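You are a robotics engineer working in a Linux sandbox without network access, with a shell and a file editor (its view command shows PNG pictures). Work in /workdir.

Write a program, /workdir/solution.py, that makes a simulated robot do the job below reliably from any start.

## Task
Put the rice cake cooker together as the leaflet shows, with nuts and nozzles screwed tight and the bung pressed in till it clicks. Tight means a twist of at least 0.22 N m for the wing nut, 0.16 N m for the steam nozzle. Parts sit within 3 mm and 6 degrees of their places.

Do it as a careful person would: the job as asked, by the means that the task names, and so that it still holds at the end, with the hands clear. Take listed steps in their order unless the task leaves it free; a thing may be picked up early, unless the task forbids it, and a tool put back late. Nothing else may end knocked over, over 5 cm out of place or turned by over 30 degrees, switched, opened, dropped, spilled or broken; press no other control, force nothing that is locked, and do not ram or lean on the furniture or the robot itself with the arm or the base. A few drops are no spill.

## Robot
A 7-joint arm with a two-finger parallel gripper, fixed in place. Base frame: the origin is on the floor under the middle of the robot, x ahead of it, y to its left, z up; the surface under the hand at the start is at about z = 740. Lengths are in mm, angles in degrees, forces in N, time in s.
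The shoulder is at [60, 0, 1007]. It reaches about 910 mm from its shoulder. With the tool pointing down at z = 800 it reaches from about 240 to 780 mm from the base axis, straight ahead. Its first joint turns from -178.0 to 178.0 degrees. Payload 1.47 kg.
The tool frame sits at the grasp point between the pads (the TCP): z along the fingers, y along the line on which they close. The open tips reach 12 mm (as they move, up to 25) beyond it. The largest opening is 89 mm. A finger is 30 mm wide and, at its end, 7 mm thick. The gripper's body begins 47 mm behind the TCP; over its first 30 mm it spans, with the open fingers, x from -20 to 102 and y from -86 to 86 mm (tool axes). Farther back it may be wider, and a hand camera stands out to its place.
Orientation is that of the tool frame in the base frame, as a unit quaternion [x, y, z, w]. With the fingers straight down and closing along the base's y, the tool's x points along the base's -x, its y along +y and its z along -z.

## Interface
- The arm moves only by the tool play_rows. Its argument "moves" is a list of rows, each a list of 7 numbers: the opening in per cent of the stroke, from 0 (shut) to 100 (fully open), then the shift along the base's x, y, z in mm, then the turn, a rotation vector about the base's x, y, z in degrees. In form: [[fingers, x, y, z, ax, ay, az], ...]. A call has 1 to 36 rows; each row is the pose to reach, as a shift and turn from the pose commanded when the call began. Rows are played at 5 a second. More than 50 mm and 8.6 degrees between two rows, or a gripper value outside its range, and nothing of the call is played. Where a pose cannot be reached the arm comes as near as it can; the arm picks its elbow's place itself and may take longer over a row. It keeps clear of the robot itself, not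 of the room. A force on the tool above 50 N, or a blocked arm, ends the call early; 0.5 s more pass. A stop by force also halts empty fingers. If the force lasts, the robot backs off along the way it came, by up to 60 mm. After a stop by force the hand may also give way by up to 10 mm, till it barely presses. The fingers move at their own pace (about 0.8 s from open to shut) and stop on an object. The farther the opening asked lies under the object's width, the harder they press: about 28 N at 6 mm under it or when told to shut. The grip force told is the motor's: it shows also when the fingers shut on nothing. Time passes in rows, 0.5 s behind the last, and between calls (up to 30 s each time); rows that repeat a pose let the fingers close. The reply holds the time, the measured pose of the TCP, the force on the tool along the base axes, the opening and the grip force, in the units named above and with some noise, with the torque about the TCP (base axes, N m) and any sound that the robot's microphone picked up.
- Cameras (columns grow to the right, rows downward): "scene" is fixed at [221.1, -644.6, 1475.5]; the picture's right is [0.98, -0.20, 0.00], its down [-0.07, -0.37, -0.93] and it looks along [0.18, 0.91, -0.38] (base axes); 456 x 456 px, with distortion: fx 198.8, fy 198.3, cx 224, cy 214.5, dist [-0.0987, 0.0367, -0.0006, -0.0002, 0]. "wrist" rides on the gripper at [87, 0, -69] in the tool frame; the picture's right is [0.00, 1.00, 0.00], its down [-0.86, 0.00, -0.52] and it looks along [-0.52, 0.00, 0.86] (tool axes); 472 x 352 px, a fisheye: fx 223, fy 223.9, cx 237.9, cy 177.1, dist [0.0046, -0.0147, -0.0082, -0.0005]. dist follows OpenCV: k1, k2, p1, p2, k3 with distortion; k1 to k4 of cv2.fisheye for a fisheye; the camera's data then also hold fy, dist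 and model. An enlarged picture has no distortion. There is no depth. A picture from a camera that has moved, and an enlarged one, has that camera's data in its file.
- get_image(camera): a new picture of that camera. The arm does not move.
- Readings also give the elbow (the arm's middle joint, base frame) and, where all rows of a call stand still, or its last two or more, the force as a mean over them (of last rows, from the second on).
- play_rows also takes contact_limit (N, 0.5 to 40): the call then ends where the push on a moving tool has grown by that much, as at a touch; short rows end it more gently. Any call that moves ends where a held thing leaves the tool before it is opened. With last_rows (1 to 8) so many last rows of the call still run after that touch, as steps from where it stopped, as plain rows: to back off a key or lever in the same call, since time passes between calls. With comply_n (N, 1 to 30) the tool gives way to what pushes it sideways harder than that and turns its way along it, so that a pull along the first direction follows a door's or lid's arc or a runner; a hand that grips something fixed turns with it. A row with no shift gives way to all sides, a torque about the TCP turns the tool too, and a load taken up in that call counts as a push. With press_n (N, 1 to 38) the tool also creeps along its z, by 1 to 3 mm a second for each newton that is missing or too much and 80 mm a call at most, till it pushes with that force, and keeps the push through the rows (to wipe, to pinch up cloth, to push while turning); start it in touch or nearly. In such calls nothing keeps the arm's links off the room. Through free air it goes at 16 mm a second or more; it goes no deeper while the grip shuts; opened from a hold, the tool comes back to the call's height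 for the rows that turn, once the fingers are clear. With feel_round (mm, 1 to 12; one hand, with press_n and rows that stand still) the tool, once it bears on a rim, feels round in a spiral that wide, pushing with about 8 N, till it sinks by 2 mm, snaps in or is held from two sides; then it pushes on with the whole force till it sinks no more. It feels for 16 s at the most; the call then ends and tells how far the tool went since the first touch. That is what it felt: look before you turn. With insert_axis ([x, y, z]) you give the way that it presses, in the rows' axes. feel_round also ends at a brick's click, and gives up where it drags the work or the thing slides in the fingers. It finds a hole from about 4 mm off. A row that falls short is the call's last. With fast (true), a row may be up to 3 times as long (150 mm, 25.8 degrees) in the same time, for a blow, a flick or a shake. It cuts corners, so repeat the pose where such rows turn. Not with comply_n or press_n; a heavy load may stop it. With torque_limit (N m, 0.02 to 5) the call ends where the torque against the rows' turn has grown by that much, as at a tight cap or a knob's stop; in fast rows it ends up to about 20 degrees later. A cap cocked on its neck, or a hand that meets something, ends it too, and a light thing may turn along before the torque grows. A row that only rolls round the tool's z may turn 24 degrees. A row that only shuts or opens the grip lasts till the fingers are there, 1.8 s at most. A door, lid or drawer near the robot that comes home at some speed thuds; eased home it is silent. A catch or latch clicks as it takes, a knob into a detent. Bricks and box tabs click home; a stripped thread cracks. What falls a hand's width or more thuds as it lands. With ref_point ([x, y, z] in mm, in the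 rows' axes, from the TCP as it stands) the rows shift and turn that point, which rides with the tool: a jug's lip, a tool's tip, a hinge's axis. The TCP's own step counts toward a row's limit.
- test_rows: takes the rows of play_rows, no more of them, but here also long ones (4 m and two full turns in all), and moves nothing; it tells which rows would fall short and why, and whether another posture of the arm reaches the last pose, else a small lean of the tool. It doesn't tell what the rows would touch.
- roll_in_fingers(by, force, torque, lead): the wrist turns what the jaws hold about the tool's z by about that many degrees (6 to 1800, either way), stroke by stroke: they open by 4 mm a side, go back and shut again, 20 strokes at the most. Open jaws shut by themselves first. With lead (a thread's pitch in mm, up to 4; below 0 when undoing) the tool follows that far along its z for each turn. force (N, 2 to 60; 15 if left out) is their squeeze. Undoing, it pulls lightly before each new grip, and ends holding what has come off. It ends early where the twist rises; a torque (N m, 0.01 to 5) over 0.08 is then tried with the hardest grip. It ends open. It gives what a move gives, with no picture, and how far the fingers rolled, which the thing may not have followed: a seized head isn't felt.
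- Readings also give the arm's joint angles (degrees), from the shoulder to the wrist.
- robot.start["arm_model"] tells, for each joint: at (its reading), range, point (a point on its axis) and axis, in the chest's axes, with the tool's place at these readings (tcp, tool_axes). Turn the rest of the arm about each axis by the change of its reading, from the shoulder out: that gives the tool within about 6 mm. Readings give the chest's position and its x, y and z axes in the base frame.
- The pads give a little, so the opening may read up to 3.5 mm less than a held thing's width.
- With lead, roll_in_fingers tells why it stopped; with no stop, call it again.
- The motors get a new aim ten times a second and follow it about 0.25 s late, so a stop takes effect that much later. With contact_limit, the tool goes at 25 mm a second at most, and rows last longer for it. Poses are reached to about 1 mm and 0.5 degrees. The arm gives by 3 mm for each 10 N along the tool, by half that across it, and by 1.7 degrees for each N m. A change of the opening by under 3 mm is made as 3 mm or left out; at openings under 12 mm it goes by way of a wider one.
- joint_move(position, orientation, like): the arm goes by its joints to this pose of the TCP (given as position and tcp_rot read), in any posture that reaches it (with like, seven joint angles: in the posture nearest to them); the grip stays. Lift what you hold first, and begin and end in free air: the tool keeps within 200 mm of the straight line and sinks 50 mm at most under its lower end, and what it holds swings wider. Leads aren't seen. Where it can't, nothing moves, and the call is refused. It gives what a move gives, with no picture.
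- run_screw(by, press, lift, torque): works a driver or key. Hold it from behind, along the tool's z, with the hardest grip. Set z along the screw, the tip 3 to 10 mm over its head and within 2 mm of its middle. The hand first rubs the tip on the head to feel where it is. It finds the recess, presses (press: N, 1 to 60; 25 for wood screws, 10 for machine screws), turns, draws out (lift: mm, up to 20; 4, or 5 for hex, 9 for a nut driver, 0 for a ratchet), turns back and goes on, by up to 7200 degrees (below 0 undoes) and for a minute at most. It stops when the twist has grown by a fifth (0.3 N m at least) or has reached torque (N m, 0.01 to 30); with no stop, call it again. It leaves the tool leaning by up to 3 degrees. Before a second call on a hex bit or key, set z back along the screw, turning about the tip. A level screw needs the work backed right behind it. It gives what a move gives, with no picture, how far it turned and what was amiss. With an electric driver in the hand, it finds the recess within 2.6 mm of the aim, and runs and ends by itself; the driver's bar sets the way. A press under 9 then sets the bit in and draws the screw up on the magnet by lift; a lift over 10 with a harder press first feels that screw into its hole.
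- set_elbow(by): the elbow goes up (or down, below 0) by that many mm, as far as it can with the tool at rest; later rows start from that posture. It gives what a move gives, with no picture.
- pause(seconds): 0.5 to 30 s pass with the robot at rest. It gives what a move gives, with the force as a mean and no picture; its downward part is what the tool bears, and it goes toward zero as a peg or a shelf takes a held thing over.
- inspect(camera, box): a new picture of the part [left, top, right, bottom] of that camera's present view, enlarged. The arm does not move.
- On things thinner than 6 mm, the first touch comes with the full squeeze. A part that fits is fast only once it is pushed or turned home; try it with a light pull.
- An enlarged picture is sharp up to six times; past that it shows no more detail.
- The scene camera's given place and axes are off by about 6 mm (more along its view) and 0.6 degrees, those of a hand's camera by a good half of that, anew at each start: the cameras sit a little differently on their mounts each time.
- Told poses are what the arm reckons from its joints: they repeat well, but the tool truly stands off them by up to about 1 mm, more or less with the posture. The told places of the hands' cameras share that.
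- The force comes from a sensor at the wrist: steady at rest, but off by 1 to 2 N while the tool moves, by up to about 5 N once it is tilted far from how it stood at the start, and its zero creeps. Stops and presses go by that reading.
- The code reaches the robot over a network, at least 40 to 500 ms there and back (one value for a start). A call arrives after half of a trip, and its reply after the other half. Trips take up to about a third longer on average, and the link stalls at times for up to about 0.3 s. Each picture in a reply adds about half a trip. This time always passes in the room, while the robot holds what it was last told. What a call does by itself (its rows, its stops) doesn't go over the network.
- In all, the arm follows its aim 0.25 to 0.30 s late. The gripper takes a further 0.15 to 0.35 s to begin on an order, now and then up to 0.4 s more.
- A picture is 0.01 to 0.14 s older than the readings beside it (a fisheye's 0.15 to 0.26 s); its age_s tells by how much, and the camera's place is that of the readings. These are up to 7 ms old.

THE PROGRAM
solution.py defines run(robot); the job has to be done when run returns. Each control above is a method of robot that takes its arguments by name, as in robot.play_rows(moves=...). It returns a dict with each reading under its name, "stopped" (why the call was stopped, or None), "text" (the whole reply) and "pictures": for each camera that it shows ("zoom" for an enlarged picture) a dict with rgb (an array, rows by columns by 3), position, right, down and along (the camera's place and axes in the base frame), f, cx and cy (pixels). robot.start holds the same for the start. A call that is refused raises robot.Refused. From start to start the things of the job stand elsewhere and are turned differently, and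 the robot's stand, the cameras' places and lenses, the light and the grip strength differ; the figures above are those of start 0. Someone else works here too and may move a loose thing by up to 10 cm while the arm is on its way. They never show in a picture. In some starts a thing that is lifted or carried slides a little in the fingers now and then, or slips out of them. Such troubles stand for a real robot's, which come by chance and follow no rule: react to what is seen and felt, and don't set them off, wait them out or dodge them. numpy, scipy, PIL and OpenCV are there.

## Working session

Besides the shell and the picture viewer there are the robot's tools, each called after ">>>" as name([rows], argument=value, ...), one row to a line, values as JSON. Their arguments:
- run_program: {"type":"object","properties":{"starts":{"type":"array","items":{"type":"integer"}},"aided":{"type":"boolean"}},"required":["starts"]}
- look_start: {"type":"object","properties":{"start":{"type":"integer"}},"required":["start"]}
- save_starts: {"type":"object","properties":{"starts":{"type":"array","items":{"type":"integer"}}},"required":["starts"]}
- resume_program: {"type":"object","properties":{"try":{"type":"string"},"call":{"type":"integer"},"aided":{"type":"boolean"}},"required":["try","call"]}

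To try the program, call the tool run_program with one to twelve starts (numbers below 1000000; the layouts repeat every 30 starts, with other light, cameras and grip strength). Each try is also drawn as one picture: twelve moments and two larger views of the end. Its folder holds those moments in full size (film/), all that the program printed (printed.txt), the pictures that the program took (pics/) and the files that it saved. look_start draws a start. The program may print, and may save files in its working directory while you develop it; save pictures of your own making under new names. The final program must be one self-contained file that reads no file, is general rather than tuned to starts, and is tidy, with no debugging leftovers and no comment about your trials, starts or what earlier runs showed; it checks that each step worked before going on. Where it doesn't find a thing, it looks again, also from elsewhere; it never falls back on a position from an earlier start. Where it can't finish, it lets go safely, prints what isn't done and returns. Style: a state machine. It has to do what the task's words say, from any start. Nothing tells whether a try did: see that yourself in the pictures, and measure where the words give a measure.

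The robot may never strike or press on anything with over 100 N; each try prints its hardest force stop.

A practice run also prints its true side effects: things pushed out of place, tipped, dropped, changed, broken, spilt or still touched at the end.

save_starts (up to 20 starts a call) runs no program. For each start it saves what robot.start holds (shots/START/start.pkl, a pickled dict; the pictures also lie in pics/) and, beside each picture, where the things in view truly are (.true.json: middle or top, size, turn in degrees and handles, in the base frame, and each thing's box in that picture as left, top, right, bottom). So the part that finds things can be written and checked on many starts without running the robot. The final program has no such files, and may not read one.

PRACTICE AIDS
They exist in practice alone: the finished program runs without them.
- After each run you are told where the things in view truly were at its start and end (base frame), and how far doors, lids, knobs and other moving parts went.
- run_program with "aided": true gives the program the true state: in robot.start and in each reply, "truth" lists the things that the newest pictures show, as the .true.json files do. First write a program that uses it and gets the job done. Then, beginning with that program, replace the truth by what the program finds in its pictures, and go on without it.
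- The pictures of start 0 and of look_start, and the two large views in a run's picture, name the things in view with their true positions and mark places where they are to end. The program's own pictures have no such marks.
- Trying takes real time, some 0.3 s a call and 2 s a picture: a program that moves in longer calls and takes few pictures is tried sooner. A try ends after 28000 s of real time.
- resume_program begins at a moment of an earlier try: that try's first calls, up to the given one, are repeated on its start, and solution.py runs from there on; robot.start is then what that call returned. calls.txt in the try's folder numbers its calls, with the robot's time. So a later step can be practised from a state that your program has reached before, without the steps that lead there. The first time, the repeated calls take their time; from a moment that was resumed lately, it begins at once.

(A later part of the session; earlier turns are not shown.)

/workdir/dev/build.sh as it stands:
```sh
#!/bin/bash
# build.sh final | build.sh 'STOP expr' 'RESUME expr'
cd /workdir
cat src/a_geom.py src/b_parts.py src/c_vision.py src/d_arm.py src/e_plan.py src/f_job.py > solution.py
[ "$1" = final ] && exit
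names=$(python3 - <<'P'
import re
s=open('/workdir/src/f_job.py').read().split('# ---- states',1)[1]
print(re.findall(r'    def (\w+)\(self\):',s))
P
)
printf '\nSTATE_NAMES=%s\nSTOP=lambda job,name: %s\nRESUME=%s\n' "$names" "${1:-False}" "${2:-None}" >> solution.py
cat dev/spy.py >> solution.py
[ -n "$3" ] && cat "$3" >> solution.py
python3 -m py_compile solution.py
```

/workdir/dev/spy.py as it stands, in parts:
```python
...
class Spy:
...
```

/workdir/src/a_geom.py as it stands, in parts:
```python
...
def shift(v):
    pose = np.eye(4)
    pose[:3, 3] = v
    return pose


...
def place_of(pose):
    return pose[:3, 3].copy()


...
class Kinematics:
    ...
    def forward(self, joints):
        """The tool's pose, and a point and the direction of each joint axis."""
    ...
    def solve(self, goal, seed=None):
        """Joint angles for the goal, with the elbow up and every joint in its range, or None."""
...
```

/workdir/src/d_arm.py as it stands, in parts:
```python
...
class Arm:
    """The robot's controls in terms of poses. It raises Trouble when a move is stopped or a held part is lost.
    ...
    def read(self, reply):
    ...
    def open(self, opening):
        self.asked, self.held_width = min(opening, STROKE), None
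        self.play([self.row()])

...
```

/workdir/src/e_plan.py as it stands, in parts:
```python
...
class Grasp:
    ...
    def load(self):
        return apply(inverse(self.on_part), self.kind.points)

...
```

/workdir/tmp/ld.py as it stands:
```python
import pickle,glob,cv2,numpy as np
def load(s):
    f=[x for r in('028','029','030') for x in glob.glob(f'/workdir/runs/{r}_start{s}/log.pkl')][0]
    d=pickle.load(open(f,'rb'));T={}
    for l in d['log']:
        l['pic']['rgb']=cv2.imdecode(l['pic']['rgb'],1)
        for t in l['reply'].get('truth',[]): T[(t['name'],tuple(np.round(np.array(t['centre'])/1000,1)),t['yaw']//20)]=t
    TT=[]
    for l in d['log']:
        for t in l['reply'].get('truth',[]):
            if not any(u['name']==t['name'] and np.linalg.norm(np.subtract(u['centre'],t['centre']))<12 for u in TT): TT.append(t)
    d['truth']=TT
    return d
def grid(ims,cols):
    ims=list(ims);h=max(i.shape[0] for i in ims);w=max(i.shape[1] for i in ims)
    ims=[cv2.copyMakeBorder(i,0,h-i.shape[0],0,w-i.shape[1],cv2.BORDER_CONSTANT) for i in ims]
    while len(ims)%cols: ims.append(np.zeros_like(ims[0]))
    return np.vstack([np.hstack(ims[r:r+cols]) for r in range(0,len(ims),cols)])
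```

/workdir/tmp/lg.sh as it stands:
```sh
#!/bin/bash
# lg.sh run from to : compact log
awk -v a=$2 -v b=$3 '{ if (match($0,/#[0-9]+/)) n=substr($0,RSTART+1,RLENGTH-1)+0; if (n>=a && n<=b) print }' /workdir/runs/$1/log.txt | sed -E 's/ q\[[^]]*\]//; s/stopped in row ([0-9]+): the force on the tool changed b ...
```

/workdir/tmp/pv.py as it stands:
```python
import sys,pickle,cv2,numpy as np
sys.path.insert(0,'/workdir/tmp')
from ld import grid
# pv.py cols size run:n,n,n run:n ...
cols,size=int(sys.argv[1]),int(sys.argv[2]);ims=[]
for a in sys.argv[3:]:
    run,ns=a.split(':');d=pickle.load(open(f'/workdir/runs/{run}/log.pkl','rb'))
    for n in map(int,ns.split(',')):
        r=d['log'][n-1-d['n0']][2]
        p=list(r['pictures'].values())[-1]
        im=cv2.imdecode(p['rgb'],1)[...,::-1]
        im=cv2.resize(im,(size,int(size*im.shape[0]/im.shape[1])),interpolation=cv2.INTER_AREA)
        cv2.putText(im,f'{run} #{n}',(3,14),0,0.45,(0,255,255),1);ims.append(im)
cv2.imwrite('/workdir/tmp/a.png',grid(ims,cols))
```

```bash
cd /workdir; python3 - <<'P'
import pickle,cv2,numpy as np
top,_,Lf,T=pickle.load(open('data/scene0.pkl','rb'))
ys,xs=np.nonzero(top); print(xs.min()*3-400,xs.max()*3-400,ys.min()*3-1100,ys.max()*3-1100)
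for s in range(20):
    top,_,Lf,T=pickle.load(open(f'data/scene{s}.pkl','rb')); ys,xs=np.nonzero(top); x=xs*3-400-60; y=ys*3-1101; m=np.hypot(x,y)<750
    a=np.degrees(np.arctan2(y[m],x[m])); print(s,int(a.min()),int(a.max()),int(np.hypot(x,y).min()),end=' | ')
P
cat > dev/x1.py <<'P'

PAIRS=[([46,7,0,131,27,42,83],[60,31,1,109,123,32,-143]),([56,-9,4,126,4,52,165],[18,-11,0,162,0,-33,0]),([24,3,10,136,-1,41,-94],[41,0,1,140,-120,33,141]),
([-36,-4,-3,143,0,40,-169],[-37,11,-1,155,0,-17,-84]),([-30,-9,-2,147,-10,52,-31],[-42,2,0,173,0,-57,0]),([-12,-49,0,151,10,84,57],[-22,9,0,162,0,-53,0]),
([13,1,0,124,-22,56,-80],[10,27,0,158,0,-67,0]),([40,-28,-1,168,13,30,134],[26,27,0,167,0,-76,0]),([18,28,3,100,-2,52,-117],[14,8,0,161,0,-51,0]),
([13,26,0,104,0,50,86],[-3,32,1,108,122,31,-142]),([3,8,3,113,-1,60,1],[5,-7,1,155,-1,-15,-39]),([16,-16,-2,161,48,27,86],[19,5,-1,165,24,-25,43]),([22,3,0,135,0,43,106],[22,-12,0,167,0,-10,35]),
([0,13,2,121,-1,46,-91],[6,17,0,152,0,-33,59]),([15,10,4,130,-42,39,-76],[6,8,0,163,0,-53,0]),([-56,-36,0,146,0,61,0],[-35,-47,1,153,-3,65,-48]),([3,-7,-1,119,0,69,0],[-22,-47,-1,175,-2,0,-44])]
def run(robot):
    global SPY
    SPY=Spy(robot); arm=Arm(SPY); K=arm.kinematics
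    def jm(q):
        g=K.forward(q)[0]
        try: r=SPY.joint_move(position=place_of(g).tolist(),like=q.tolist(),orientation=Rotation.from_matrix(g[:3,:3]).as_quat().tolist())
        except SPY.Refused: return False
        arm.aim=g; arm.read(r); return True
    def halves(q,depth=0):
        if jm(q): return '.'
        if depth>3: return 'F'
        return '('+halves((arm.joints+q)/2,depth+1)+halves(q,depth+1)+')'
    home=np.array([-70,-12,0,116,0,45,0.])
    print(halves(np.array([30,-12,0,116,0,45,0.])),halves(np.array([-20,-12,0,116,0,45,0.])))
    for a,b in PAIRS:
        a,b=np.array(a,float),np.array(b,float); off=-75-(a[0]+b[0])/2; a[0]+=off; b[0]+=off
        s0=halves(home); s1=halves(a)
        t=[jm(b)]
        if not t[0]: t.append(jm(b))
        if not t[-1]: t.append(jm(b+[0,0,3,0,0,0,0]))
        s2=halves(b) if not t[-1] else ''
        print(a.astype(int),b.astype(int),s0,s1,t,s2,arm.joints.astype(int))
P
dev/build.sh False None dev/x1.py
```

```text
-151 1100 -218 1102
0 -14 105 358 | 1 -72 73 209 | 2 -13 109 319 | 3 -19 109 318 | 4 -73 77 158 | 5 -19 113 275 | 6 -19 113 275 | 7 -116 25 222 | 8 -21 113 272 | 9 -17 113 275 | 10 -17 109 319 | 11 -24 110 262 | 12 -73 71 209 | 13 -21 113 275 | 14 -12 105 369 | 15 -70 73 209 | 16 -23 112 275 | 17 -19 107 319 | 18 -75 77 161 | 19 -15 109 319 | 
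```

>>> run_program(starts=[0])

```text
start 0: the program ran to its end; ended at 189 s after 117 calls; force stops 0; side effects: none; picture: runs/037_start0/film.png
truly, at the start (base frame, mm): cooker drum middle [530.0, 440.0, 800.0], turned -41.0 degrees; splash plate middle [775.0, 261.0, 786.0], turned 54.0 degrees; sealing ring middle [655.0, 77.0, 744.0], turned 140.0 degrees; cooker lid middle [397.0, 722.0, 755.0], turned -58.0 degrees; bamboo tube middle [135.0, 515.0, 795.0], turned -98.0 degrees; bamboo tube middle [260.0, 526.0, 795.0], turned -170.0 degrees; bamboo tube middle [98.0, 600.0, 795.0], turned -29.0 degrees; wing nut middle [292.0, 427.0, 748.0], turned -16.0 degrees; wing nut middle [570.0, 175.0, 748.0], turned 125.0 degrees; steam nozzle middle [453.0, 283.0, 751.0], turned -125.0 degrees; steam nozzle middle [390.0, 335.0, 751.0], turned 158.0 degrees; steam nozzle middle [339.0, 382.0, 751.0], turned -58.0 degrees; filler bung middle [605.0, 265.0, 755.0], turned 169.0 degrees
truly, at the end (base frame, mm): cooker drum middle [530.0, 440.0, 800.0], turned -41.0 degrees; splash plate middle [775.0, 261.0, 786.0], turned 54.0 degrees; sealing ring middle [655.0, 77.0, 744.0], turned 140.0 degrees; cooker lid middle [397.0, 722.0, 755.0], turned -58.0 degrees; bamboo tube middle [135.0, 515.0, 795.0], turned -98.0 degrees; bamboo tube middle [260.0, 526.0, 795.0], turned -170.0 degrees; steam nozzle middle [453.0, 283.0, 751.0], turned -125.0 degrees; steam nozzle middle [339.0, 382.0, 751.0], turned -58.0 degrees
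. .
[-82   7   0 131  27  42  83] [ -68   31    1  109  123   32 -143] . . [True]  [ -64   31   -2  109  123   33 -141]
[-56  -9   4 126   4  52 165] [-94 -11   0 162   0 -33   0] . . [True]  [-94 -11   0 161   0 -32   0]
[-83   3  10 136  -1  41 -94] [ -66    0    1  140 -120   33  141] . . [True]  [ -61    0   -3  139 -119   33  140]
[ -74   -4   -3  143    0   40 -169] [-75  11  -1 155   0 -17 -84] . . [True]  [-74  11  -1 155   1 -17 -84]
[-69  -9  -2 147 -10  52 -31] [-81   2   0 173   0 -57   0] . . [True]  [-74   1  -6 173   0 -56   0]
[-70 -49   0 151  10  84  57] [-80   9   0 162   0 -53   0] . (.((.(.F))((FF)(FF)))) [True]  [-75   9  -4 161  -1 -53   1]
[-73   1   0 124 -22  56 -80] [-76  27   0 158   0 -67   0] . . [True]  [-74  27  -1 158   0 -66   0]
[-68 -28  -1 168  13  30 134] [-82  27   0 167   0 -76   0] . . [True]  [-80  26  -2 167   0 -75   1]
[ -73   28    3  100   -2   52 -117] [-77   8   0 161   0 -51   0] . . [True]  [-76   7   0 161   0 -50   0]
[-67  26   0 104   0  50  86] [ -83   32    1  108  122   31 -142] . . [True]  [ -83   32    1  108  122   30 -142]
[-76   8   3 113  -1  60   1] [-74  -7   1 155  -1 -15 -39] . . [True]  [-76  -7   3 154  -3 -14 -36]
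[-76 -16  -2 161  48  27  86] [-73   5  -1 165  24 -25  43] . . [True]  [-74   5   0 165  23 -25  43]
[-75   3   0 135   0  43 106] [-75 -12   0 167   0 -10  35] . . [True]  [-78 -12   1 166 -10  -9  42]
[-78  13   2 121  -1  46 -91] [-72  17   0 152   0 -33  59] . . [True]  [-72  17   0 151   0 -32  59]
[-70  10   4 130 -42  39 -76] [-79   8   0 163   0 -53   0] . . [True]  [-77   8  -2 163   0 -53   0]
[-85 -36   0 146   0  61   0] [-64 -47   1 153  -3  65 -48] . . [False, False, False] ((((FF)(FF))((FF)(FF)))(((FF)(FF))((FF)(FF)))) [-83 -36  -2 146  -1  61   1]
[-62  -7  -1 119   0  69   0] [-87 -47  -1 175  -2   0 -44] . . [False, False, False] (.((.(.F))((FF)(FF)))) [-77 -34  -3 157  -6  21 -26]
```

```bash
cd /workdir; tmp/lg.sh 036_start9 40 50; sed -n 44,50p runs/036_start9/calls.txt | cut -c1-200; cat > dev/x2.py <<'P'

def run(robot):
    global SPY
    SPY=Spy(robot); old=pickle.load(open('/workdir/runs/036_start9/log.pkl','rb')); SPY.start=old['start']; arm=Arm(SPY); K=arm.kinematics
    arm.read(SPY.pause(seconds=0.5)); home=arm.joints.copy(); print(home)
    def jm(q):
        g=K.forward(q)[0]
        try: r=SPY.joint_move(position=place_of(g).tolist(),like=q.tolist(),orientation=Rotation.from_matrix(g[:3,:3]).as_quat().tolist())
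        except SPY.Refused: return False
        arm.aim=g; arm.read(r); return True
    b=np.array([2,9,0,162,0,-53,0.]); G=K.forward(b)[0]
    for up in (0,20,40,80,120):
        q=K.solve(shift(Z*up)@G); ok=jm(q); print('up',up,ok)
        if ok: print(' then',jm(b)); print(' back',jm(home)); break
    for s in (0.9,0.75,0.5,0.25):
        ok=jm(home+(b-home)*s); print('share',s,ok)
        if ok: print(' then',jm(b)); print(' back',jm(home))
P
dev/build.sh False None dev/x2.py
```

```text
 #40 t77.8 play 10 [57.9,0,0,-27,0,0,0] {cl3} p[26.2,524.2,766.1] w50.8 F[0,0.1,0.4] M0.01 TOUCH r10 
 #41 t78.7 play 1 [57.9,0,0,2,0,0,0] p[26,524.1,768.1] w50.8 F[0,0.1,0.2] M-0.01 
 #42 t81.0 play 2 [0,0,0,0,0,0,0] p[27,524.3,768] w40.0 F[-0.07,-0.03,0.36] M-0.01 
 #43 t82.2 play 2 [0,0,0,21.8,0,0,0] p[26.7,523.4,789.9] w40.0 F[0,0,-0.1] M-0.01 
 #44 t83.7 play 4 [0,-2.4,-11.2,53.8,0,0,0] p[23.8,512.8,843.7] w40.0 F[0.3,-0.1,-0.1] M0.0 
== #44 t83.7 transfer seat wing nut 
 #45 t85.2 join p[23.3,513.2,993.4] w40.0 F[0,0,-0.4] M-0.01 
 #46 t87.9 join p[419,414.2,914.8] w40.0 F[-0.6,0.1,-0.5] M-0.05 
 #47 joint_move REFUSED it found no way there; nothing moved {'position': [542.7966065027051,16.86257242762008,914.6370808751948],'like': [2.028426187404731,8.796983572509427,-0.055745850855750206,161.75504929399028,-0.03977136680
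 #47 t89.8 play 4 [0,49.7,-56.2,-6.1,9.1,3.1,-18.3] p[469.1,358.1,909.4] w40.0 F[-0.8,-0.1,-0.1] M-0.05 
 #48 t91.1 play 3 [0,39.3,-63.3,-3.4,9.9,2.3,-17.9] p[508.5,294.5,905.6] w40.0 F[-0.4,-0.5,-0.5] M-0.02 
 #49 t92.7 play 3 [0,27.3,-68.2,-1.2,10.8,1.3,-17.1] p[535.9,226.1,904.2] w40.0 F[-0.3,-0.6,-0.2] M0.01 
 #50 t94.0 play 3 [0,14.7,-70.6,1.1,11.5,0,-16.3] p[550.1,154.9,905.9] w40.0 F[-0.4,-0.7,-0.2] M0.03 
44 83.7 s play_rows
45 85.2 s joint_move
46 87.9 s joint_move
47 89.8 s play_rows
48 91.1 s play_rows
49 92.7 s play_rows
50 94.0 s play_rows
```

>>> resume_program(try="036_start9", call=46)

```text
start 9: the program ran to its end; ended at 110 s after 20 calls; force stops 0; side effects: bumbong nut0 is still touched; picture: runs/038_start9/film.png
truly, at the start (base frame, mm): cooker drum middle [310.0, 464.0, 800.0], turned 137.0 degrees; splash plate middle [566.0, 395.0, 786.0], turned -43.0 degrees; sealing ring middle [455.0, 228.0, 744.0], turned -150.0 degrees; cooker lid middle [173.0, 779.0, 755.0], turned -148.0 degrees; bamboo tube middle [-68.0, 685.0, 795.0], turned 36.0 degrees; bamboo tube middle [26.0, 611.0, 795.0], turned -99.0 degrees; bamboo tube middle [180.0, 567.0, 795.0], turned -138.0 degrees; wing nut middle [26.0, 528.0, 748.0], turned -9.0 degrees; wing nut middle [120.0, 601.0, 748.0], turned 13.0 degrees; steam nozzle middle [53.0, 456.0, 751.0], turned 167.0 degrees; steam nozzle middle [193.0, 351.0, 751.0], turned 80.0 degrees; steam nozzle middle [122.0, 406.0, 751.0], turned 91.0 degrees; filler bung middle [622.0, 173.0, 755.0], turned -96.0 degrees
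truly, at the end (base frame, mm): cooker drum middle [310.0, 464.0, 800.0], turned 137.0 degrees; splash plate middle [566.0, 395.0, 786.0], turned -43.0 degrees; sealing ring middle [455.0, 228.0, 744.0], turned -150.0 degrees; cooker lid middle [173.0, 779.0, 755.0], turned -148.0 degrees; bamboo tube middle [-68.0, 685.0, 795.0], turned 36.0 degrees; bamboo tube middle [26.0, 611.0, 795.0], turned -99.0 degrees; wing nut middle [557.0, 18.0, 903.0], turned 95.0 degrees; filler bung middle [622.0, 173.0, 755.0], turned -96.0 degrees
[ 49.3   4.1  -0.5 139.3  -0.9  -0.2 -80.9]
up 0 False
up 20 False
up 40 False
up 80 False
up 120 True
 then True
 back False
share 0.9 True
 then True
 back False
share 0.75 True
 then True
 back False
share 0.5 True
 then True
 back False
share 0.25 True
 then True
 back False
```

```bash
cd /workdir; ls runs/038_start9/film runs/036_start7/film; python3 - <<'P'
import cv2,glob
for f in sorted(glob.glob('/workdir/runs/038_start9/film/*'))[-3:]: print(f,cv2.imread(f).shape)
P
```

```text
runs/036_start7/film:
00_0s.png
01_59s.png
02_105s.png
03_166s.png
04_272s.png
05_436s.png
06_731s.png
07_903s.png
08_1111s.png
09_1378s.png
10_1696s.png
11_2049s.png

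runs/038_start9/film:
00_0s.png
01_6s.png
02_19s.png
03_29s.png
04_43s.png
05_50s.png
06_71s.png
07_78s.png
08_89s.png
09_95s.png
10_107s.png
11_110s.png
/workdir/runs/038_start9/film/09_95s.png (400, 640, 3)
/workdir/runs/038_start9/film/10_107s.png (400, 640, 3)
/workdir/runs/038_start9/film/11_110s.png (400, 640, 3)
```

View /workdir/runs/038_start9/film.png

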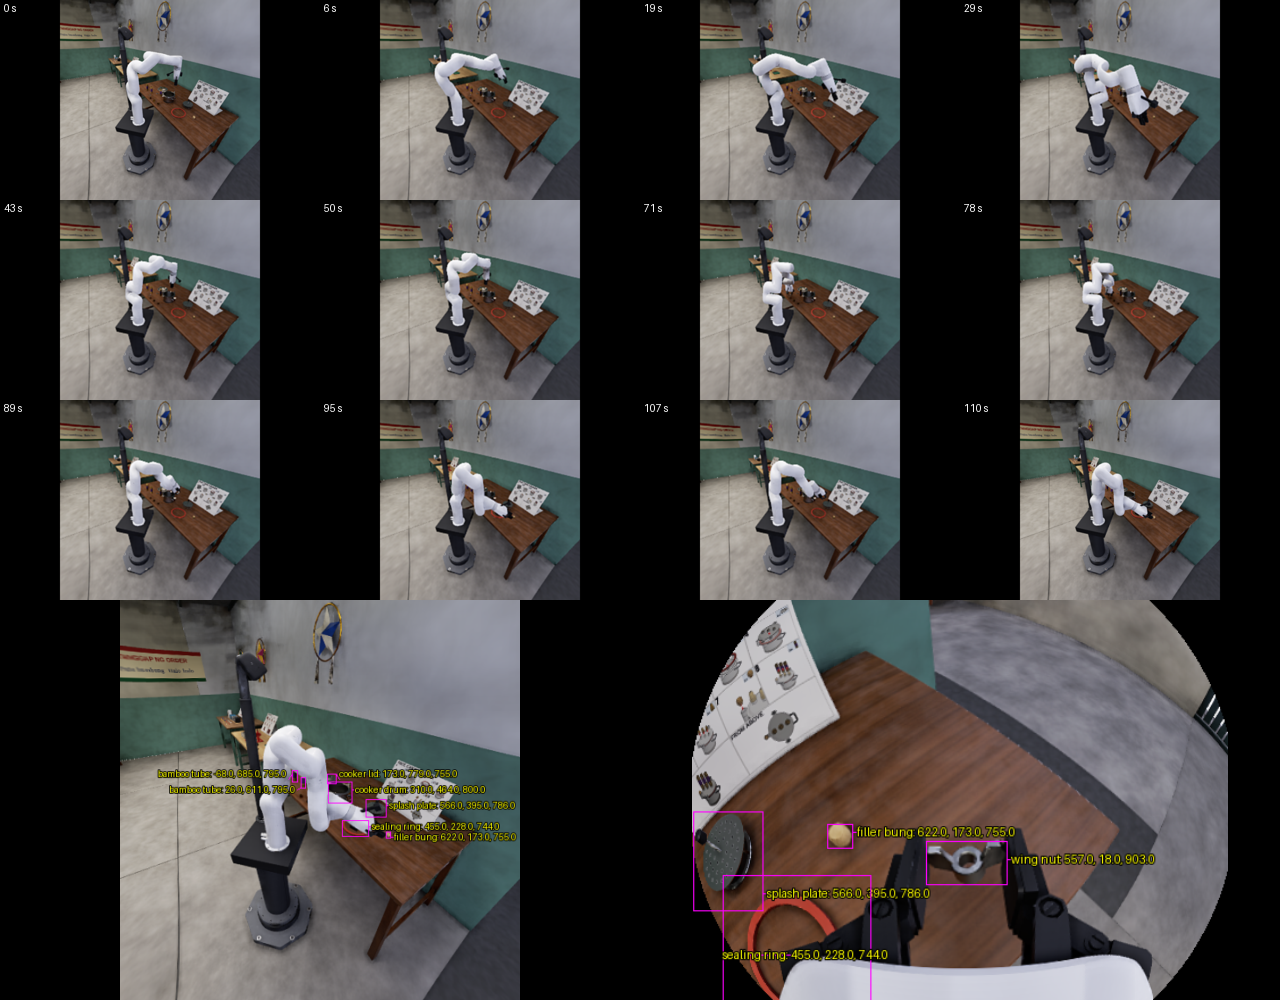

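```bash
cd /workdir; for r in 2 6 7 8; do echo start$r; grep -E "REC.*bung|DROP bung|TROUBLE" runs/036_start$r/log.txt | cut -c1-150; done
```

```text
start2
    REC #313 bung 1.00 moved [-0.4, 1.0, 0.0] 0 err[0.6, 0.0, 0.0] yaw tilt 0/0
    REC #316 bung 0.94 moved [0.1, -0.1, 0.0] 0 err[0.7, -0.0, 0.0] yaw tilt 0/0
    REC #330 bung 0.94 moved [0.2, 0.3, 0.0] 0 err[1.0, 0.4, 0.0] yaw tilt 0/0
    REC #333 bung 0.88 moved [-0.1, 0.0, 0.0] 0 err[0.9, 0.4, 0.0] yaw tilt 0/0
DROP bung at [707.0, 210.0, 740.0] h127 lean31
!! TROUBLE pick there is no free way for the arm
    REC #546 bung 0.90 moved [-4.3, -0.3, -2.0] 27 err[-0.3, 0.7, 0.0] yaw tilt 90/90
    REC #550 bung 0.93 moved [0.1, -0.2, 0.0] 0 err[-0.2, 0.6, 0.0] yaw tilt 90/90
    REC #553 bung 0.16 moved [-1.8, -0.5, 0.0] 5 err[-13.9, -106.9, 0.0] yaw tilt 90/90
!! TROUBLE pick the bung is not where it was
    REC #579 bung 0.61 moved [6.6, -0.5, 0.0] 0 err[2.6, 1.5, 2.0] yaw tilt 0/90
    REC #582 bung 0.54 moved [1.6, -1.3, 0.0] 0 err[4.1, 0.2, 2.0] yaw tilt 0/90
!! TROUBLE pick the bung is not where it was
    REC #605 bung 0.41 moved [7.1, 3.7, 0.0] 0 err[3.1, 4.7, 2.0] yaw tilt 0/90
!! TROUBLE pick the bung is not where it was
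    REC #627 bung 0.50 moved [4.0, 2.2, 0.0] 0 err[-0.0, 4.2, 2.0] yaw tilt 180/90
!! TROUBLE pick the bung is not where it was
!! TROUBLE pick there is no free way for the arm
start6
!! TROUBLE transfer the part slipped out of the fingers
!! TROUBLE transfer the part slipped out of the fingers
!! TROUBLE transfer the part slipped out of the fingers
    REC #523 bung 0.96 moved [0.4, -0.0, 0.0] 0 err[0.4, -0.0, 0.0] yaw tilt 0/0
    REC #526 bung 0.89 moved [-0.0, -0.0, 0.0] 0 err[0.4, -0.0, 0.0] yaw tilt 0/0
DROP bung at [662.0, 150.0, 740.0] h54 lean31
    REC #753 bung 0.90 moved [0.4, 0.0, 0.0] 0 err[-0.6, 0.0, 0.0] yaw tilt 180/180
    REC #756 bung 0.96 moved [0.3, 0.2, 0.0] 0 err[-0.4, 0.2, 0.0] yaw tilt 180/180
    REC #774 bung 0.73 moved [-2.4, -0.7, 0.0] 0 err[6.3, -0.1, 2.0] yaw tilt 0/64
    REC #777 bung 0.69 moved [-0.2, 0.0, -2.0] 145 err[6.0, -0.1, 0.0] yaw tilt 90/64
    REC #782 bung 0.74 moved [-4.8, -0.1, 2.0] -179 err[1.2, -0.3, 2.0] yaw tilt 180/64
    REC #786 bung 0.81 moved [4.5, -0.3, -2.0] -179 err[5.7, -0.6, 0.0] yaw tilt 90/64
    REC #790 bung 0.73 moved [0.1, 0.5, 2.0] 179 err[5.8, -0.0, 2.0] yaw tilt 0/64
    REC #794 bung 0.82 moved [0.4, -0.1, 0.0] 0 err[6.2, -0.1, 2.0] yaw tilt 0/64
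    REC #797 bung 0.67 moved [-0.5, 0.0, -2.0] -179 err[5.7, -0.1, 0.0] yaw tilt 90/64
    REC #802 bung 0.73 moved [0.1, 0.1, 2.0] 179 err[5.8, 0.0, 2.0] yaw tilt 0/64
    REC #806 bung 0.73 moved [0.2, -0.3, 0.0] 0 err[6.0, -0.3, 2.0] yaw tilt 0/64
    REC #809 bung 0.66 moved [-0.2, 0.1, -2.0] -179 err[5.8, -0.2, 0.0] yaw tilt 90/64
    REC #814 bung 0.70 moved [-4.6, -0.2, 2.0] 179 err[1.2, -0.4, 2.0] yaw tilt 180/64
    REC #818 bung 0.76 moved [4.4, -0.1, -2.0] -179 err[5.6, -0.5, 0.0] yaw tilt 90/64
    REC #822 bung 0.73 moved [0.1, 0.0, 0.0] -2 err[5.7, -0.4, 0.0] yaw tilt 90/64
    REC #825 bung 0.60 moved [-0.0, -0.2, 0.0] -4 err[5.7, -0.6, 0.0] yaw tilt 90/64
    REC #840 bung 0.83 moved [-5.4, -5.3, 0.0] 178 err[-0.8, 0.3, 0.0] yaw tilt 90/64
    REC #844 bung 0.73 moved [4.5, 3.4, 0.0] 179 err[3.7, 3.8, 0.0] yaw tilt 90/64
    REC #848 bung 0.85 moved [-4.5, -3.6, 0.0] -179 err[-0.8, 0.2, 0.0] yaw tilt 90/64
!! TROUBLE transfer the part slipped out of the fingers
start7
!! TROUBLE transfer the arm was stopped: stopped in row 3: the arm was blocked (forearm on something outside); the commanded pose is now the measured 
    REC #442 bung 1.00 moved [0.0, 0.0, 0.0] 0 err[-1.0, 1.0, 0.0] yaw tilt 0/0
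    REC #445 bung 1.00 moved [0.5, 0.2, 0.0] 0 err[-0.4, 1.2, 0.0] yaw tilt 0/0
    REC #459 bung 0.96 moved [-0.3, -0.8, 0.0] 0 err[-0.7, 1.1, 0.0] yaw tilt 0/0
    REC #462 bung 0.98 moved [0.4, 0.4, 0.0] 0 err[-0.3, 1.4, 0.0] yaw tilt 0/0
DROP bung at [-81.0, -665.0, 740.0] h120 lean41
    REC #811 bung 0.50 moved [-0.5, -2.6, 0.0] 0 err[-3.5, 2.4, 2.0] yaw tilt 0/64
!! TROUBLE pick the bung is not where it was
    REC #892 bung 0.76 moved [-2.2, -0.1, 0.0] 0 err[-5.2, 4.9, 2.0] yaw tilt 0/64
    REC #895 bung 0.76 moved [-1.7, -0.5, 0.0] 0 err[-6.9, 4.4, 2.0] yaw tilt 0/64
!! TROUBLE pick the fingers closed to 20 mm
    REC #960 bung 0.37 moved [-1.3, -0.6, 0.0] 0 err[-3.3, 7.4, 2.0] yaw tilt 180/90
!! TROUBLE pick the bung is not where it was
    REC #1022 bung 0.42 moved [2.4, -4.3, 0.0] 7 err[3.4, 4.7, 0.0] yaw tilt 90/90
!! TROUBLE pick the bung is not where it was
start8
!! TROUBLE pick the fingers closed to 16 mm
!! TROUBLE transfer the part slipped out of the fingers
!! TROUBLE pick the part slipped out of the fingers
    REC #405 bung 0.96 moved [1.4, -0.2, 0.0] 0 err[1.4, 0.8, 0.0] yaw tilt 0/0
    REC #408 bung 0.89 moved [-0.1, -0.1, 0.0] 0 err[1.3, 0.7, 0.0] yaw tilt 0/0
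DROP bung at [720.0, 165.0, 740.0] h68 lean28
    REC #439 bung 0.88 moved [-0.8, -0.5, 0.0] 0 err[1.2, 1.5, -1.0] yaw tilt 180/173
    REC #474 bung 0.86 moved [0.1, -0.9, 0.0] 0 err[1.1, 1.1, -1.0] yaw tilt 180/173
    REC #544 bung 0.83 moved [-0.9, -0.8, 0.0] 0 err[1.1, 1.2, -1.0] yaw tilt 180/173
    REC #622 bung 0.88 moved [0.1, -0.8, 0.0] 0 err[1.1, 1.2, -1.0] yaw tilt 180/173
    REC #635 bung 0.79 moved [-0.5, 0.4, 0.0] 0 err[0.6, 1.5, -1.0] yaw tilt 180/173
    REC #638 bung 0.80 moved [0.1, -0.6, 0.0] 0 err[0.8, 1.0, -1.0] yaw tilt 180/173
    REC #653 bung 0.62 moved [-4.5, 4.0, 0.0] -14 err[2.2, -0.9, 2.0] yaw tilt 180/64
    REC #657 bung 0.68 moved [-1.7, 1.0, -2.0] 8 err[0.5, 0.1, 0.0] yaw tilt 90/64
    REC #661 bung 0.62 moved [5.5, -1.3, 2.0] -8 err[6.0, -1.2, 2.0] yaw tilt 0/64
    REC #665 bung 0.68 moved [-0.5, -0.0, 0.0] 0 err[5.5, -1.3, 2.0] yaw tilt 0/64
    REC #668 bung 0.57 moved [2.7, 1.1, 0.0] 0 err[8.2, -0.2, 2.0] yaw tilt 0/64
DROP bung at [720.0, 165.0, 740.0] h113 lean46
```

```bash
cd /workdir; python3 tmp/pv.py 6 220 036_start2:313,316,546,550,553,579,582,605,627 036_start6:753,756,774,777,786,840,844 036_start7:811,892,895,960,1022 036_start8:439,653,657
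```

```text
(no output)
```

View /workdir/tmp/a.png

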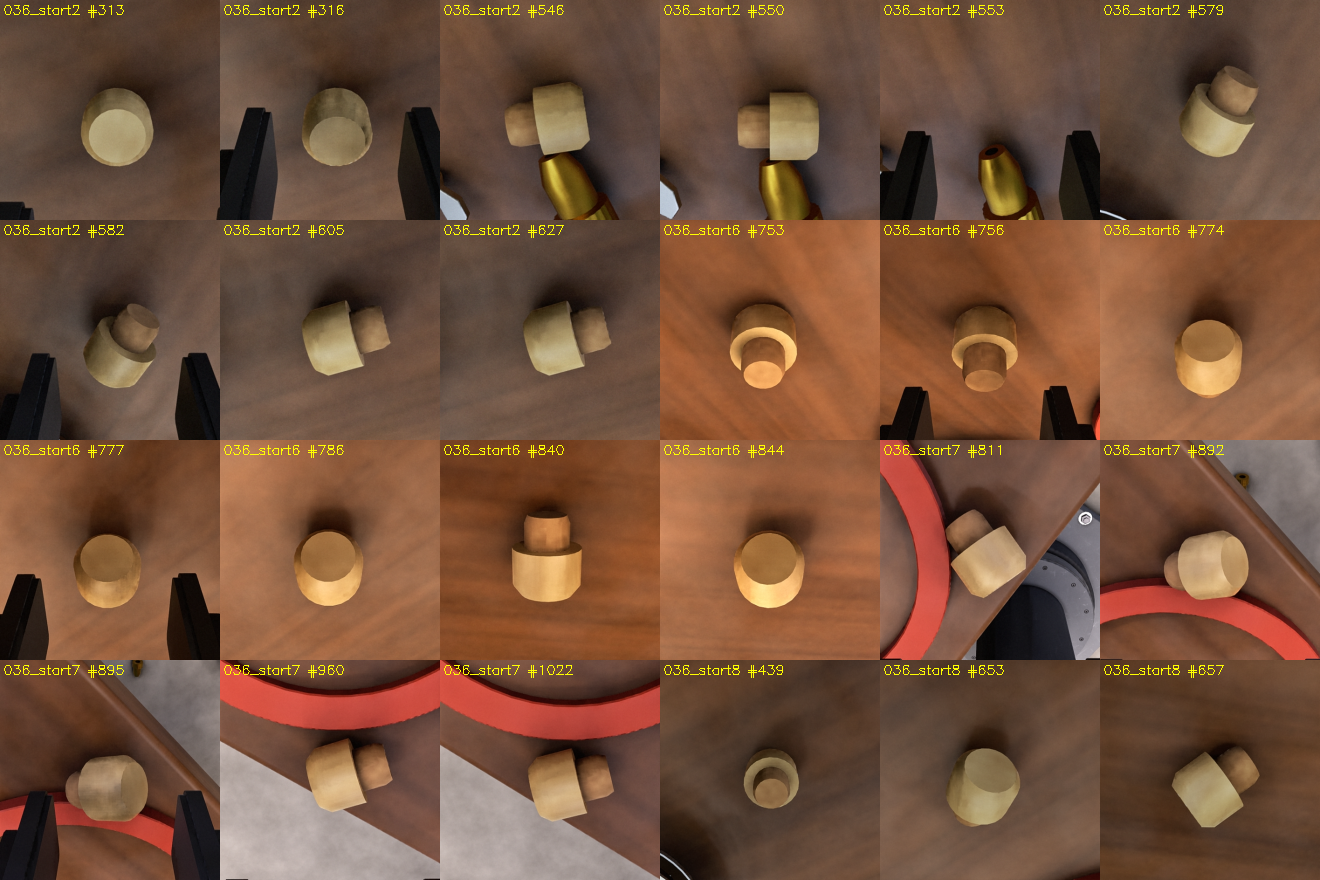

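```bash
cd /workdir; cat tmp/dr.py | head -30; python3 tmp/dr.py 2>&1 | tail -40; for f in runs/03[3-6]*/log.txt; do echo $f $(grep -c "slipped out" $f); done
```

```text
import sys,pickle,numpy as np
# drops: where the tool was and where the thing came to rest
for run in sys.argv[1:]:
    d=pickle.load(open(f'/workdir/runs/{run}/log.pkl','rb')); log=d['log']
    for n,(nm,kw,r) in enumerate(log):
        if 'left the tool' in (r.get('stopped') or ''):
            k=max(m for m in d['states'] if m<=n+d['n0']); name,s=d['states'][k]; s=pickle.loads(s)
            kind=s['plan'][1]['kind']; prev=[x for _,_,x in log[:n] if 'position' in x][-1]
            seen=[]
            for _,_,x in log[n+1:n+45]:
                for u in x.get('truth',[]):
                    if kind.split()[-1] in u['name']:
                        e=(tuple(int(c) for c in u['centre']),u['tilt'])
                        if e not in seen and np.hypot(u['centre'][0]-r['position'][0],u['centre'][1]-r['position'][1])<260: seen.append(e)
            print(run[4:],f'#{n+1+d["n0"]}',name,kind,nm[:4],'from',np.int32(prev['position']),'at',np.int32(r['position']),'dt %.1f'%(r['time']-prev['time']),r['stopped'][:16],seen[:4])
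runs/033_start0/log.txt 0
runs/033_start1/log.txt 0
runs/033_start12/log.txt 0
runs/033_start18/log.txt 0
runs/033_start3/log.txt 1
runs/033_start5/log.txt 0
runs/034_start0/log.txt 0
runs/035_start0/log.txt 2
runs/035_start1/log.txt 1
runs/035_start12/log.txt 0
runs/035_start18/log.txt 3
runs/035_start3/log.txt 2
runs/035_start5/log.txt 2
runs/036_start2/log.txt 0
runs/036_start4/log.txt 0
runs/036_start6/log.txt 4
runs/036_start7/log.txt 0
runs/036_start8/log.txt 2
runs/036_start9/log.txt 0
```

```bash
cd /workdir; python3 tmp/dr.py 033_start1 033_start3 035_start0 035_start1 035_start18 035_start3 035_start5 036_start6 036_start8 2>&1 | cut -c1-220; grep -E "^==" runs/035_start3/log.txt | cut -c1-110 | awk '{printf "%s | ", $0} END {print ""}' | sed 's/== //g; s/seat //g' | cut -c1-5000
```

```text
start3 #739 transfer steam nozzle join from [467 132 855] at [534 117 845] dt 1.5 the held thing l []
start0 #125 pick steam nozzle play from [452 283 804] at [443 269 854] dt 1.6 stopped in row 4 [((421, 254, 751), 102), ((390, 335, 751), 101), ((339, 382, 751), 102)]
start0 #520 carry steam nozzle join from [702 161 867] at [531 396 986] dt 2.5 the held thing l [((421, 254, 751), 102), ((759, 464, 751), 102), ((498, 408, 891), 0)]
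start18 #49 carry splash plate join from [ 572 -216  918] at [ 571 -216  989] dt 1.5 the held thing l [((549, -222, 786), 0)]
start18 #370 pick wing nut play from [556 236 787] at [557 237 838] dt 1.3 stopped in row 4 []
start3 #213 pick wing nut play from [294 633 794] at [294 634 849] dt 1.7 stopped in row 4 [((294, 634, 751), 0), ((294, 634, 752), 0)]
start3 #371 carry steam nozzle join from [507 111 937] at [508 111 938] dt 0.7 the held thing l [((340, 259, 751), 101), ((530, 29, 751), 102), ((529, 29, 751), 102), ((529, 29, 787), 102)]
start5 #146 carry wing nut join from [-24 611 920] at [ 99 558 945] dt 1.4 the held thing l [((2, 705, 748), 90)]
start5 #397 transfer steam nozzle join from [165 533 852] at [195 631 847] dt 2.9 the held thing l [((113, 472, 751), 101), ((164, 576, 751), 102), ((164, 576, 751), 101), ((164, 575, 786), 101)]
start6 #70 transfer wing nut join from [ 15 494 844] at [-17 657 851] dt 2.3 the held thing l [((22, 632, 748), 90), ((20, 626, 754), 107), ((23, 621, 765), 106), ((21, 624, 770), 107)]
start6 #142 transfer wing nut play from [-15 693 837] at [-21 684 837] dt 2.3 stopped in row 3 [((-36, 725, 748), 90), ((-36, 725, 749), 87), ((-36, 725, 771), 87), ((-35, 713, 824), 87)]
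start6 #176 transfer wing nut play from [-84 662 848] at [-83 662 789] dt 1.7 stopped in row 3 [((-88, 654, 748), 90), ((-88, 654, 771), 90), ((-88, 654, 827), 90), ((-26, 613, 828), 90)]
start6 #1000 transfer bamboo tube join from [242 507 852] at [242 509 919] dt 1.5 the held thing l [((290, 535, 755), 90), ((93, 606, 795), 0), ((98, 536, 795), 0)]
start8 #294 transfer wing nut join from [254 527 915] at [229 573 884] dt 1.4 the held thing l [((142, 613, 748), 90), ((140, 608, 752), 84), ((122, 615, 751), 0)]
start8 #325 pick wing nut play from [157 613 774] at [152 610 786] dt 1.1 stopped in row 2 [((122, 615, 751), 0)]
#0 t0 survey None  | #30 t44.7 look_closer None  | #30 t44.7 choose None  | #30 t44.7 pick splash plate splash plate tilt 0 at [671.0, 297.0, 786.0] r679 lean 0 | #42 t73.3 carry splash plate  | #44 t76.6 insert splash plate  | #48 t86.8 release splash plate  | #50 t89.4 seated splash plate  | #50 t89.4 check splash plate  | #57 t97.3 choose splash plate  | #57 t97.3 pick sealing ring sealing ring tilt 0 at [566.0, 150.0, 744.0] r528 lean 0 | #69 t112.4 carry sealing ring  | #73 t115.0 insert sealing ring  | #77 t122.4 release sealing ring  | #79 t124.8 seated sealing ring  | #79 t124.8 check sealing ring  | #86 t131.9 choose sealing ring  | #86 t131.9 pick lid lid tilt 0 at [323.0, 654.0, 755.0] r705 lean 0 | #98 t149.0 carry lid  | #100 t152.6 insert lid  | #104 t158.4 release lid  | #106 t161.6 seated lid  | #106 t161.6 check lid  | #113 t168.6 choose lid  | #113 t168.6 pick wing nut wing nut tilt 0 at [398.0, 203.0, 751.0] r394 lean 0 | #126 t186.2 carry wing nut  | #130 t190.7 insert wing nut  | #132 t194.8 start_thread wing nut  | #135 t200.3 run_nut wing nut  | #155 t271.1 check wing nut  | #162 t280.4 choose wing nut  | #162 t280.4 pick wing nut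 wing nut tilt 90 at [262.0, 423.0, 749.0] r469 lean 12 to [293.0, 639.0, 740 | #175 t298.8 transfer wing nut  | #197 t324.3 choose wing nut  | #197 t324.3 pick wing nut wing nut tilt 0 at [293.0, 639.0, 751.0] r680 lean 0 | #201 t331.1 choose wing nut  | #201 t331.1 pick wing nut wing nut tilt 0 at [294.0, 634.0, 751.0] r675 lean 0 | #213 t346.6 recover wing nut  | #214 t347.8 survey wing nut  | #247 t392.5 look_closer wing nut  | #247 t392.5 choose wing nut  | #247 t392.5 pick wing nut wing nut tilt 0 at [294.0, 636.0, 751.0] r678 lean 0 | #259 t420.4 carry wing nut  | #262 t424.2 insert wing nut  | #264 t428.5 start_thread wing nut  | #267 t433.8 run_nut wing nut  | #287 t507.7 tighten_nut wing nut  | #293 t513.4 seated wing nut  | #293 t513.4 check wing nut  | #300 t521.9 choose wing nut  | #300 t521.9 regrip wing nut  | #305 t532.6 run_nut wing nut  | #306 t534.6 tighten_nut wing nut  | #326 t551.6 seated wing nut  | #326 t551.6 check wing nut  | #333 t559.6 choose wing nut  | #333 t559.6 pick steam nozzle steam nozzle tilt 102 at [485.0, 66.0, 751.0] r430 lean 18 to [516.0, 11 | #345 t576.0 transfer steam nozzle  | #352 t588.0 choose steam nozzle  | #352 t588.0 pick steam nozzle steam nozzle tilt 0 at [516.0, 114.0, 760.0] r470 lean 0 | #357 t593.2 choose steam nozzle  | #357 t593.2 pick steam nozzle steam nozzle tilt 0 at [507.0, 112.0, 760.0] r461 lean 0 | #369 t607.8 carry steam nozzle  | #371 t609.5 recover steam nozzle  | #373 t612.1 survey steam nozzle  | #403 t653.5 look_closer steam nozzle  | #403 t653.5 choose steam nozzle  | #403 t653.5 pick steam nozzle steam nozzle tilt 102 at [529.0, 30.0, 751.0] r470 lean 18 to [552.0, 87 | #415 t678.2 transfer steam nozzle  | #429 t696.8 choose steam nozzle  | #429 t696.8 pick steam nozzle steam nozzle tilt 0 at [552.0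, 87.0, 760.0] r500 lean 0 | #434 t702.1 choose steam nozzle  | #434 t702.1 pick steam nozzle steam nozzle tilt 0 at [535.0, 80.0, 760.0] r482 lean 0 | #446 t716.8 carry steam nozzle  | #450 t720.4 insert steam nozzle  | #452 t724.9 start_thread steam nozzle  | #455 t730.5 roll_nozzle steam nozzle  | #458 t812.3 seated steam nozzle  | #458 t812.3 check steam nozzle  | #465 t820.9 choose steam nozzle  | #465 t820.9 pick steam nozzle steam nozzle tilt 102 at [338.0, 260.0, 751.0] r381 lean 12 to [450.0, 1 | #478 t839.9 transfer steam nozzle  | #483 t848.9 choose steam nozzle  | #483 t848.9 pick steam nozzle steam nozzle tilt 102 at [468.0, 165.0, 751.0] r440 lean 18 to [468.0, 1 | #495 t862.9 transfer steam nozzle  | #502 t875.0 choose steam nozzle  | #502 t875.0 pick steam nozzle steam nozzle tilt 0 at [468.0, 165.0, 760.0] r440 lean 0 | #507 t880.5 choose steam nozzle  | #507 t880.5 pick steam nozzle steam nozzle tilt 0 at [459.0, 165.0, 760.0] r432 lean 0 | #519 t895.1 carry steam nozzle  | #523 t898.8 insert steam nozzle  | #525 t903.2 start_thread steam nozzle  | #528 t908.9 roll_nozzle steam nozzle  | #531 t987.8 seated steam nozzle  | #531 t987.8 check steam nozzle  | #538 t996.1 choose steam nozzle  | #538 t996.1 pick steam nozzle steam nozzle tilt 102 at [301.0, 329.0, 751.0] r408 lean 24 to [460.0, 1 | #552 t1014.8 transfer steam nozzle  | #559 t1027.6 choose steam nozzle  | #559 t1027.6 pick steam nozzle steam nozzle tilt 102 at [478.0, 136.0, 751.0] r440 lean 18 to [478.0,  | #571 t1041.7 transfer steam nozzle  | #578 t1053.9 choose steam nozzle  | #578 t1053.9 pick steam nozzle steam nozzle tilt 0 at [478.0, 136.0, 760.0] r440 lean 0 | #583 t1059.5 choose steam nozzle  | #583 t1059.5 pick steam nozzle steam nozzle tilt 0 at [463.0, 135.0, 760.0] r425 lean 0 |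 #595 t1074.5 carry steam nozzle  | #598 t1077.1 insert steam nozzle  | #600 t1081.5 start_thread steam nozzle  | #604 t1089.9 insert steam nozzle  | #606 t1093.0 start_thread steam nozzle  | #610 t1101.4 insert steam nozzle  
```

```bash
cd /workdir; cat > tmp/v2.py <<'P'
import pickle,numpy as np,re
for run in '036_start2 036_start6 036_start7 036_start8 036_start9'.split():
    d=pickle.load(open(f'/workdir/runs/{run}/log.pkl','rb')); log=d['log']; n=0
    for l in open(f'/workdir/runs/{run}/log.txt'):
        m=re.search(r'#(\d+)',l)
        if m: n=int(m.group(1))
        if l.startswith('DROP'):
            kind=l.split(' at ')[0].split()[-1]; spot=np.array(eval(re.search(r'\[.*\]',l).group(0)))
            before={tuple(np.int32(np.round(np.array(u['centre'])[:2]/12))) for _,_,x in log[:n-3] for u in x.get('truth',[]) if kind in u['name']}
            seen={}
            for _,_,x in log[n+1:n+26]:
                for u in x.get('truth',[]):
                    if kind in u['name']:
                        c=np.array(u['centre']); seen[tuple(np.int32(np.round(c[:2]/12)))]=(int(np.hypot(*(c-spot)[:2])),int(c[2]),u['tilt'],np.int32(c-spot)[:2].tolist())
            print(run[4:],l.strip()[5:],[v for k,v in seen.items() if k not in before])
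P
python3 tmp/v2.py | sort -k2,3 | cut -c1-170
```

```text
start2 bamboo tube at [146.0, 614.0, 740.0] h99 lean40 []
start2 bamboo tube at [60.0, 650.0, 740.0] h116 lean17 [(176, 755, 90, [-140, 108]), (98, 755, 90, [-58, 80])]
start6 bamboo tube at [173.0, 394.0, 740.0] h134 lean47 [(137, 755, 90, [73, 116])]
start6 bamboo tube at [662.0, 150.0, 740.0] h56 lean41 [(60, 755, 90, [-48, -36])]
start7 bamboo tube at [412.0, -142.0, 740.0] h109 lean52 [(123, 755, 90, [104, -67])]
start7 bamboo tube at [557.0, 52.0, 740.0] h126 lean48 [(114, 755, 90, [93, 67])]
start8 bamboo tube at [125.0, 465.0, 740.0] h113 lean19 [(120, 755, 90, [39, 114])]
start8 bamboo tube at [125.0, 465.0, 740.0] h85 lean42 []
start9 bamboo tube at [146.0, 614.0, 740.0] h63 lean15 [(18, 795, 0, [0, 18])]
start9 bamboo tube at [647.0, -62.0, 740.0] h68 lean35 [(41, 755, 90, [-38, 17])]
start2 bung at [707.0, 210.0, 740.0] h127 lean31 [(65, 753, 90, [-59, -29])]
start6 bung at [662.0, 150.0, 740.0] h54 lean31 [(42, 755, 180, [-42, 6])]
start7 bung at [-81.0, -665.0, 740.0] h120 lean41 [(218, 753, 64, [49, 213])]
start8 bung at [720.0, 165.0, 740.0] h113 lean46 [(39, 753, 64, [-11, -38])]
start8 bung at [720.0, 165.0, 740.0] h68 lean28 []
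start9 bung at [647.0, -62.0, 740.0] h107 lean42 [(254, 753, 90, [3, 254])]
start9 bung at [650.0, 192.0, 740.0] h66 lean34 [(55, 753, 90, [-53, -15])]
start2 steam nozzle at [730.0, 118.0, 740.0] h80 lean19 [(54, 751, 102, [20, -51])]
start2 steam nozzle at [740.0, 24.0, 740.0] h99 lean41 [(145, 751, 102, [-72, 126])]
start6 steam nozzle at [590.0, -18.0, 740.0] h123 lean18 [(110, 751, 102, [60, -93])]
start6 steam nozzle at [590.0, -18.0, 740.0] h83 lean55 [(791, 11, 102, [-559, -560])]
start7 steam nozzle at [-111.0, -596.0, 740.0] h94 lean46 [(358, 11, 102, [285, 217])]
start7 steam nozzle at [60.0, -680.0, 740.0] h72 lean31 [(53, 751, 102, [39, 37])]
start8 steam nozzle at [-35.0, 673.0, 740.0] h91 lean18 []
start8 steam nozzle at [13.0, 678.0, 740.0] h72 lean49 [(48, 751, 102, [32, -37])]
start9 steam nozzle at [677.0, -65.0, 740.0] h64 lean48 [(695, 11, 102, [-659, -223])]
start9 steam nozzle at [690.0, 255.0, 740.0] h56 lean46 [(80, 751, 102, [69, -41])]
start2 wing nut at [545.0, 121.0, 740.0] h77 lean22 [(63, 748, 90, [63, 6])]
start2 wing nut at [552.0, 87.0, 740.0] h65 lean30 [(35, 747, 118, [11, 34])]
start2 wing nut at [621.0, 182.0, 740.0] h124 lean19 [(50, 747, 118, [-42, 28])]
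start2 wing nut at [621.0, 182.0, 740.0] h68 lean34 [(22, 748, 90, [-13, 18])]
start6 wing nut at [-35.0, 673.0, 740.0] h70 lean23 [(39, 748, 90, [39, 2])]
start6 wing nut at [-35.0, 673.0, 740.0] h88 lean30 [(68, 747, 118, [-12, 67])]
start6 wing nut at [-35.0, 673.0, 740.0] h89 lean49 [(22, 751, 0, [-10, 20])]
start6 wing nut at [710.0, 23.0, 740.0] h123 lean46 [(174, 751, 180, [174, -4])]
start7 wing nut at [611.0, 97.0, 740.0] h95 lean43 [(15, 748, 90, [5, -15])]
start7 wing nut at [617.0, 59.0, 740.0] h52 lean44 [(80, 751, 180, [80, 1])]
start7 wing nut at [617.0, 59.0, 740.0] h99 lean29 [(22, 747, 118, [-3, -22])]
start7 wing nut at [706.0, -68.0, 740.0] h56 lean51 [(30, 751, 0, [30, -4])]
start8 wing nut at [-81.0, 665.0, 740.0] h106 lean38 [(35, 747, 118, [-33, 13])]
start8 wing nut at [402.0, 167.0, 740.0] h100 lean50 [(18, 747, 118, [3, -18])]
start8 wing nut at [440.0, 154.0, 740.0] h101 lean36 []
start8 wing nut at [440.0, 154.0, 740.0] h137 lean29 [(70, 751, 180, [68, 17])]
start9 wing nut at [557.0, 52.0, 740.0] h51 lean43 [(22, 747, 118, [0, 22])]
start9 wing nut at [706.0, 68.0, 740.0] h131 lean27 [(60, 748, 90, [-1, 60])]
start9 wing nut at [736.0, 71.0, 740.0] h105 lean44 [(16, 748, 90, [-3, 16])]
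start9 wing nut at [740.0, 24.0, 740.0] h63 lean41 [(22, 751, 0, [21, 9])]
```

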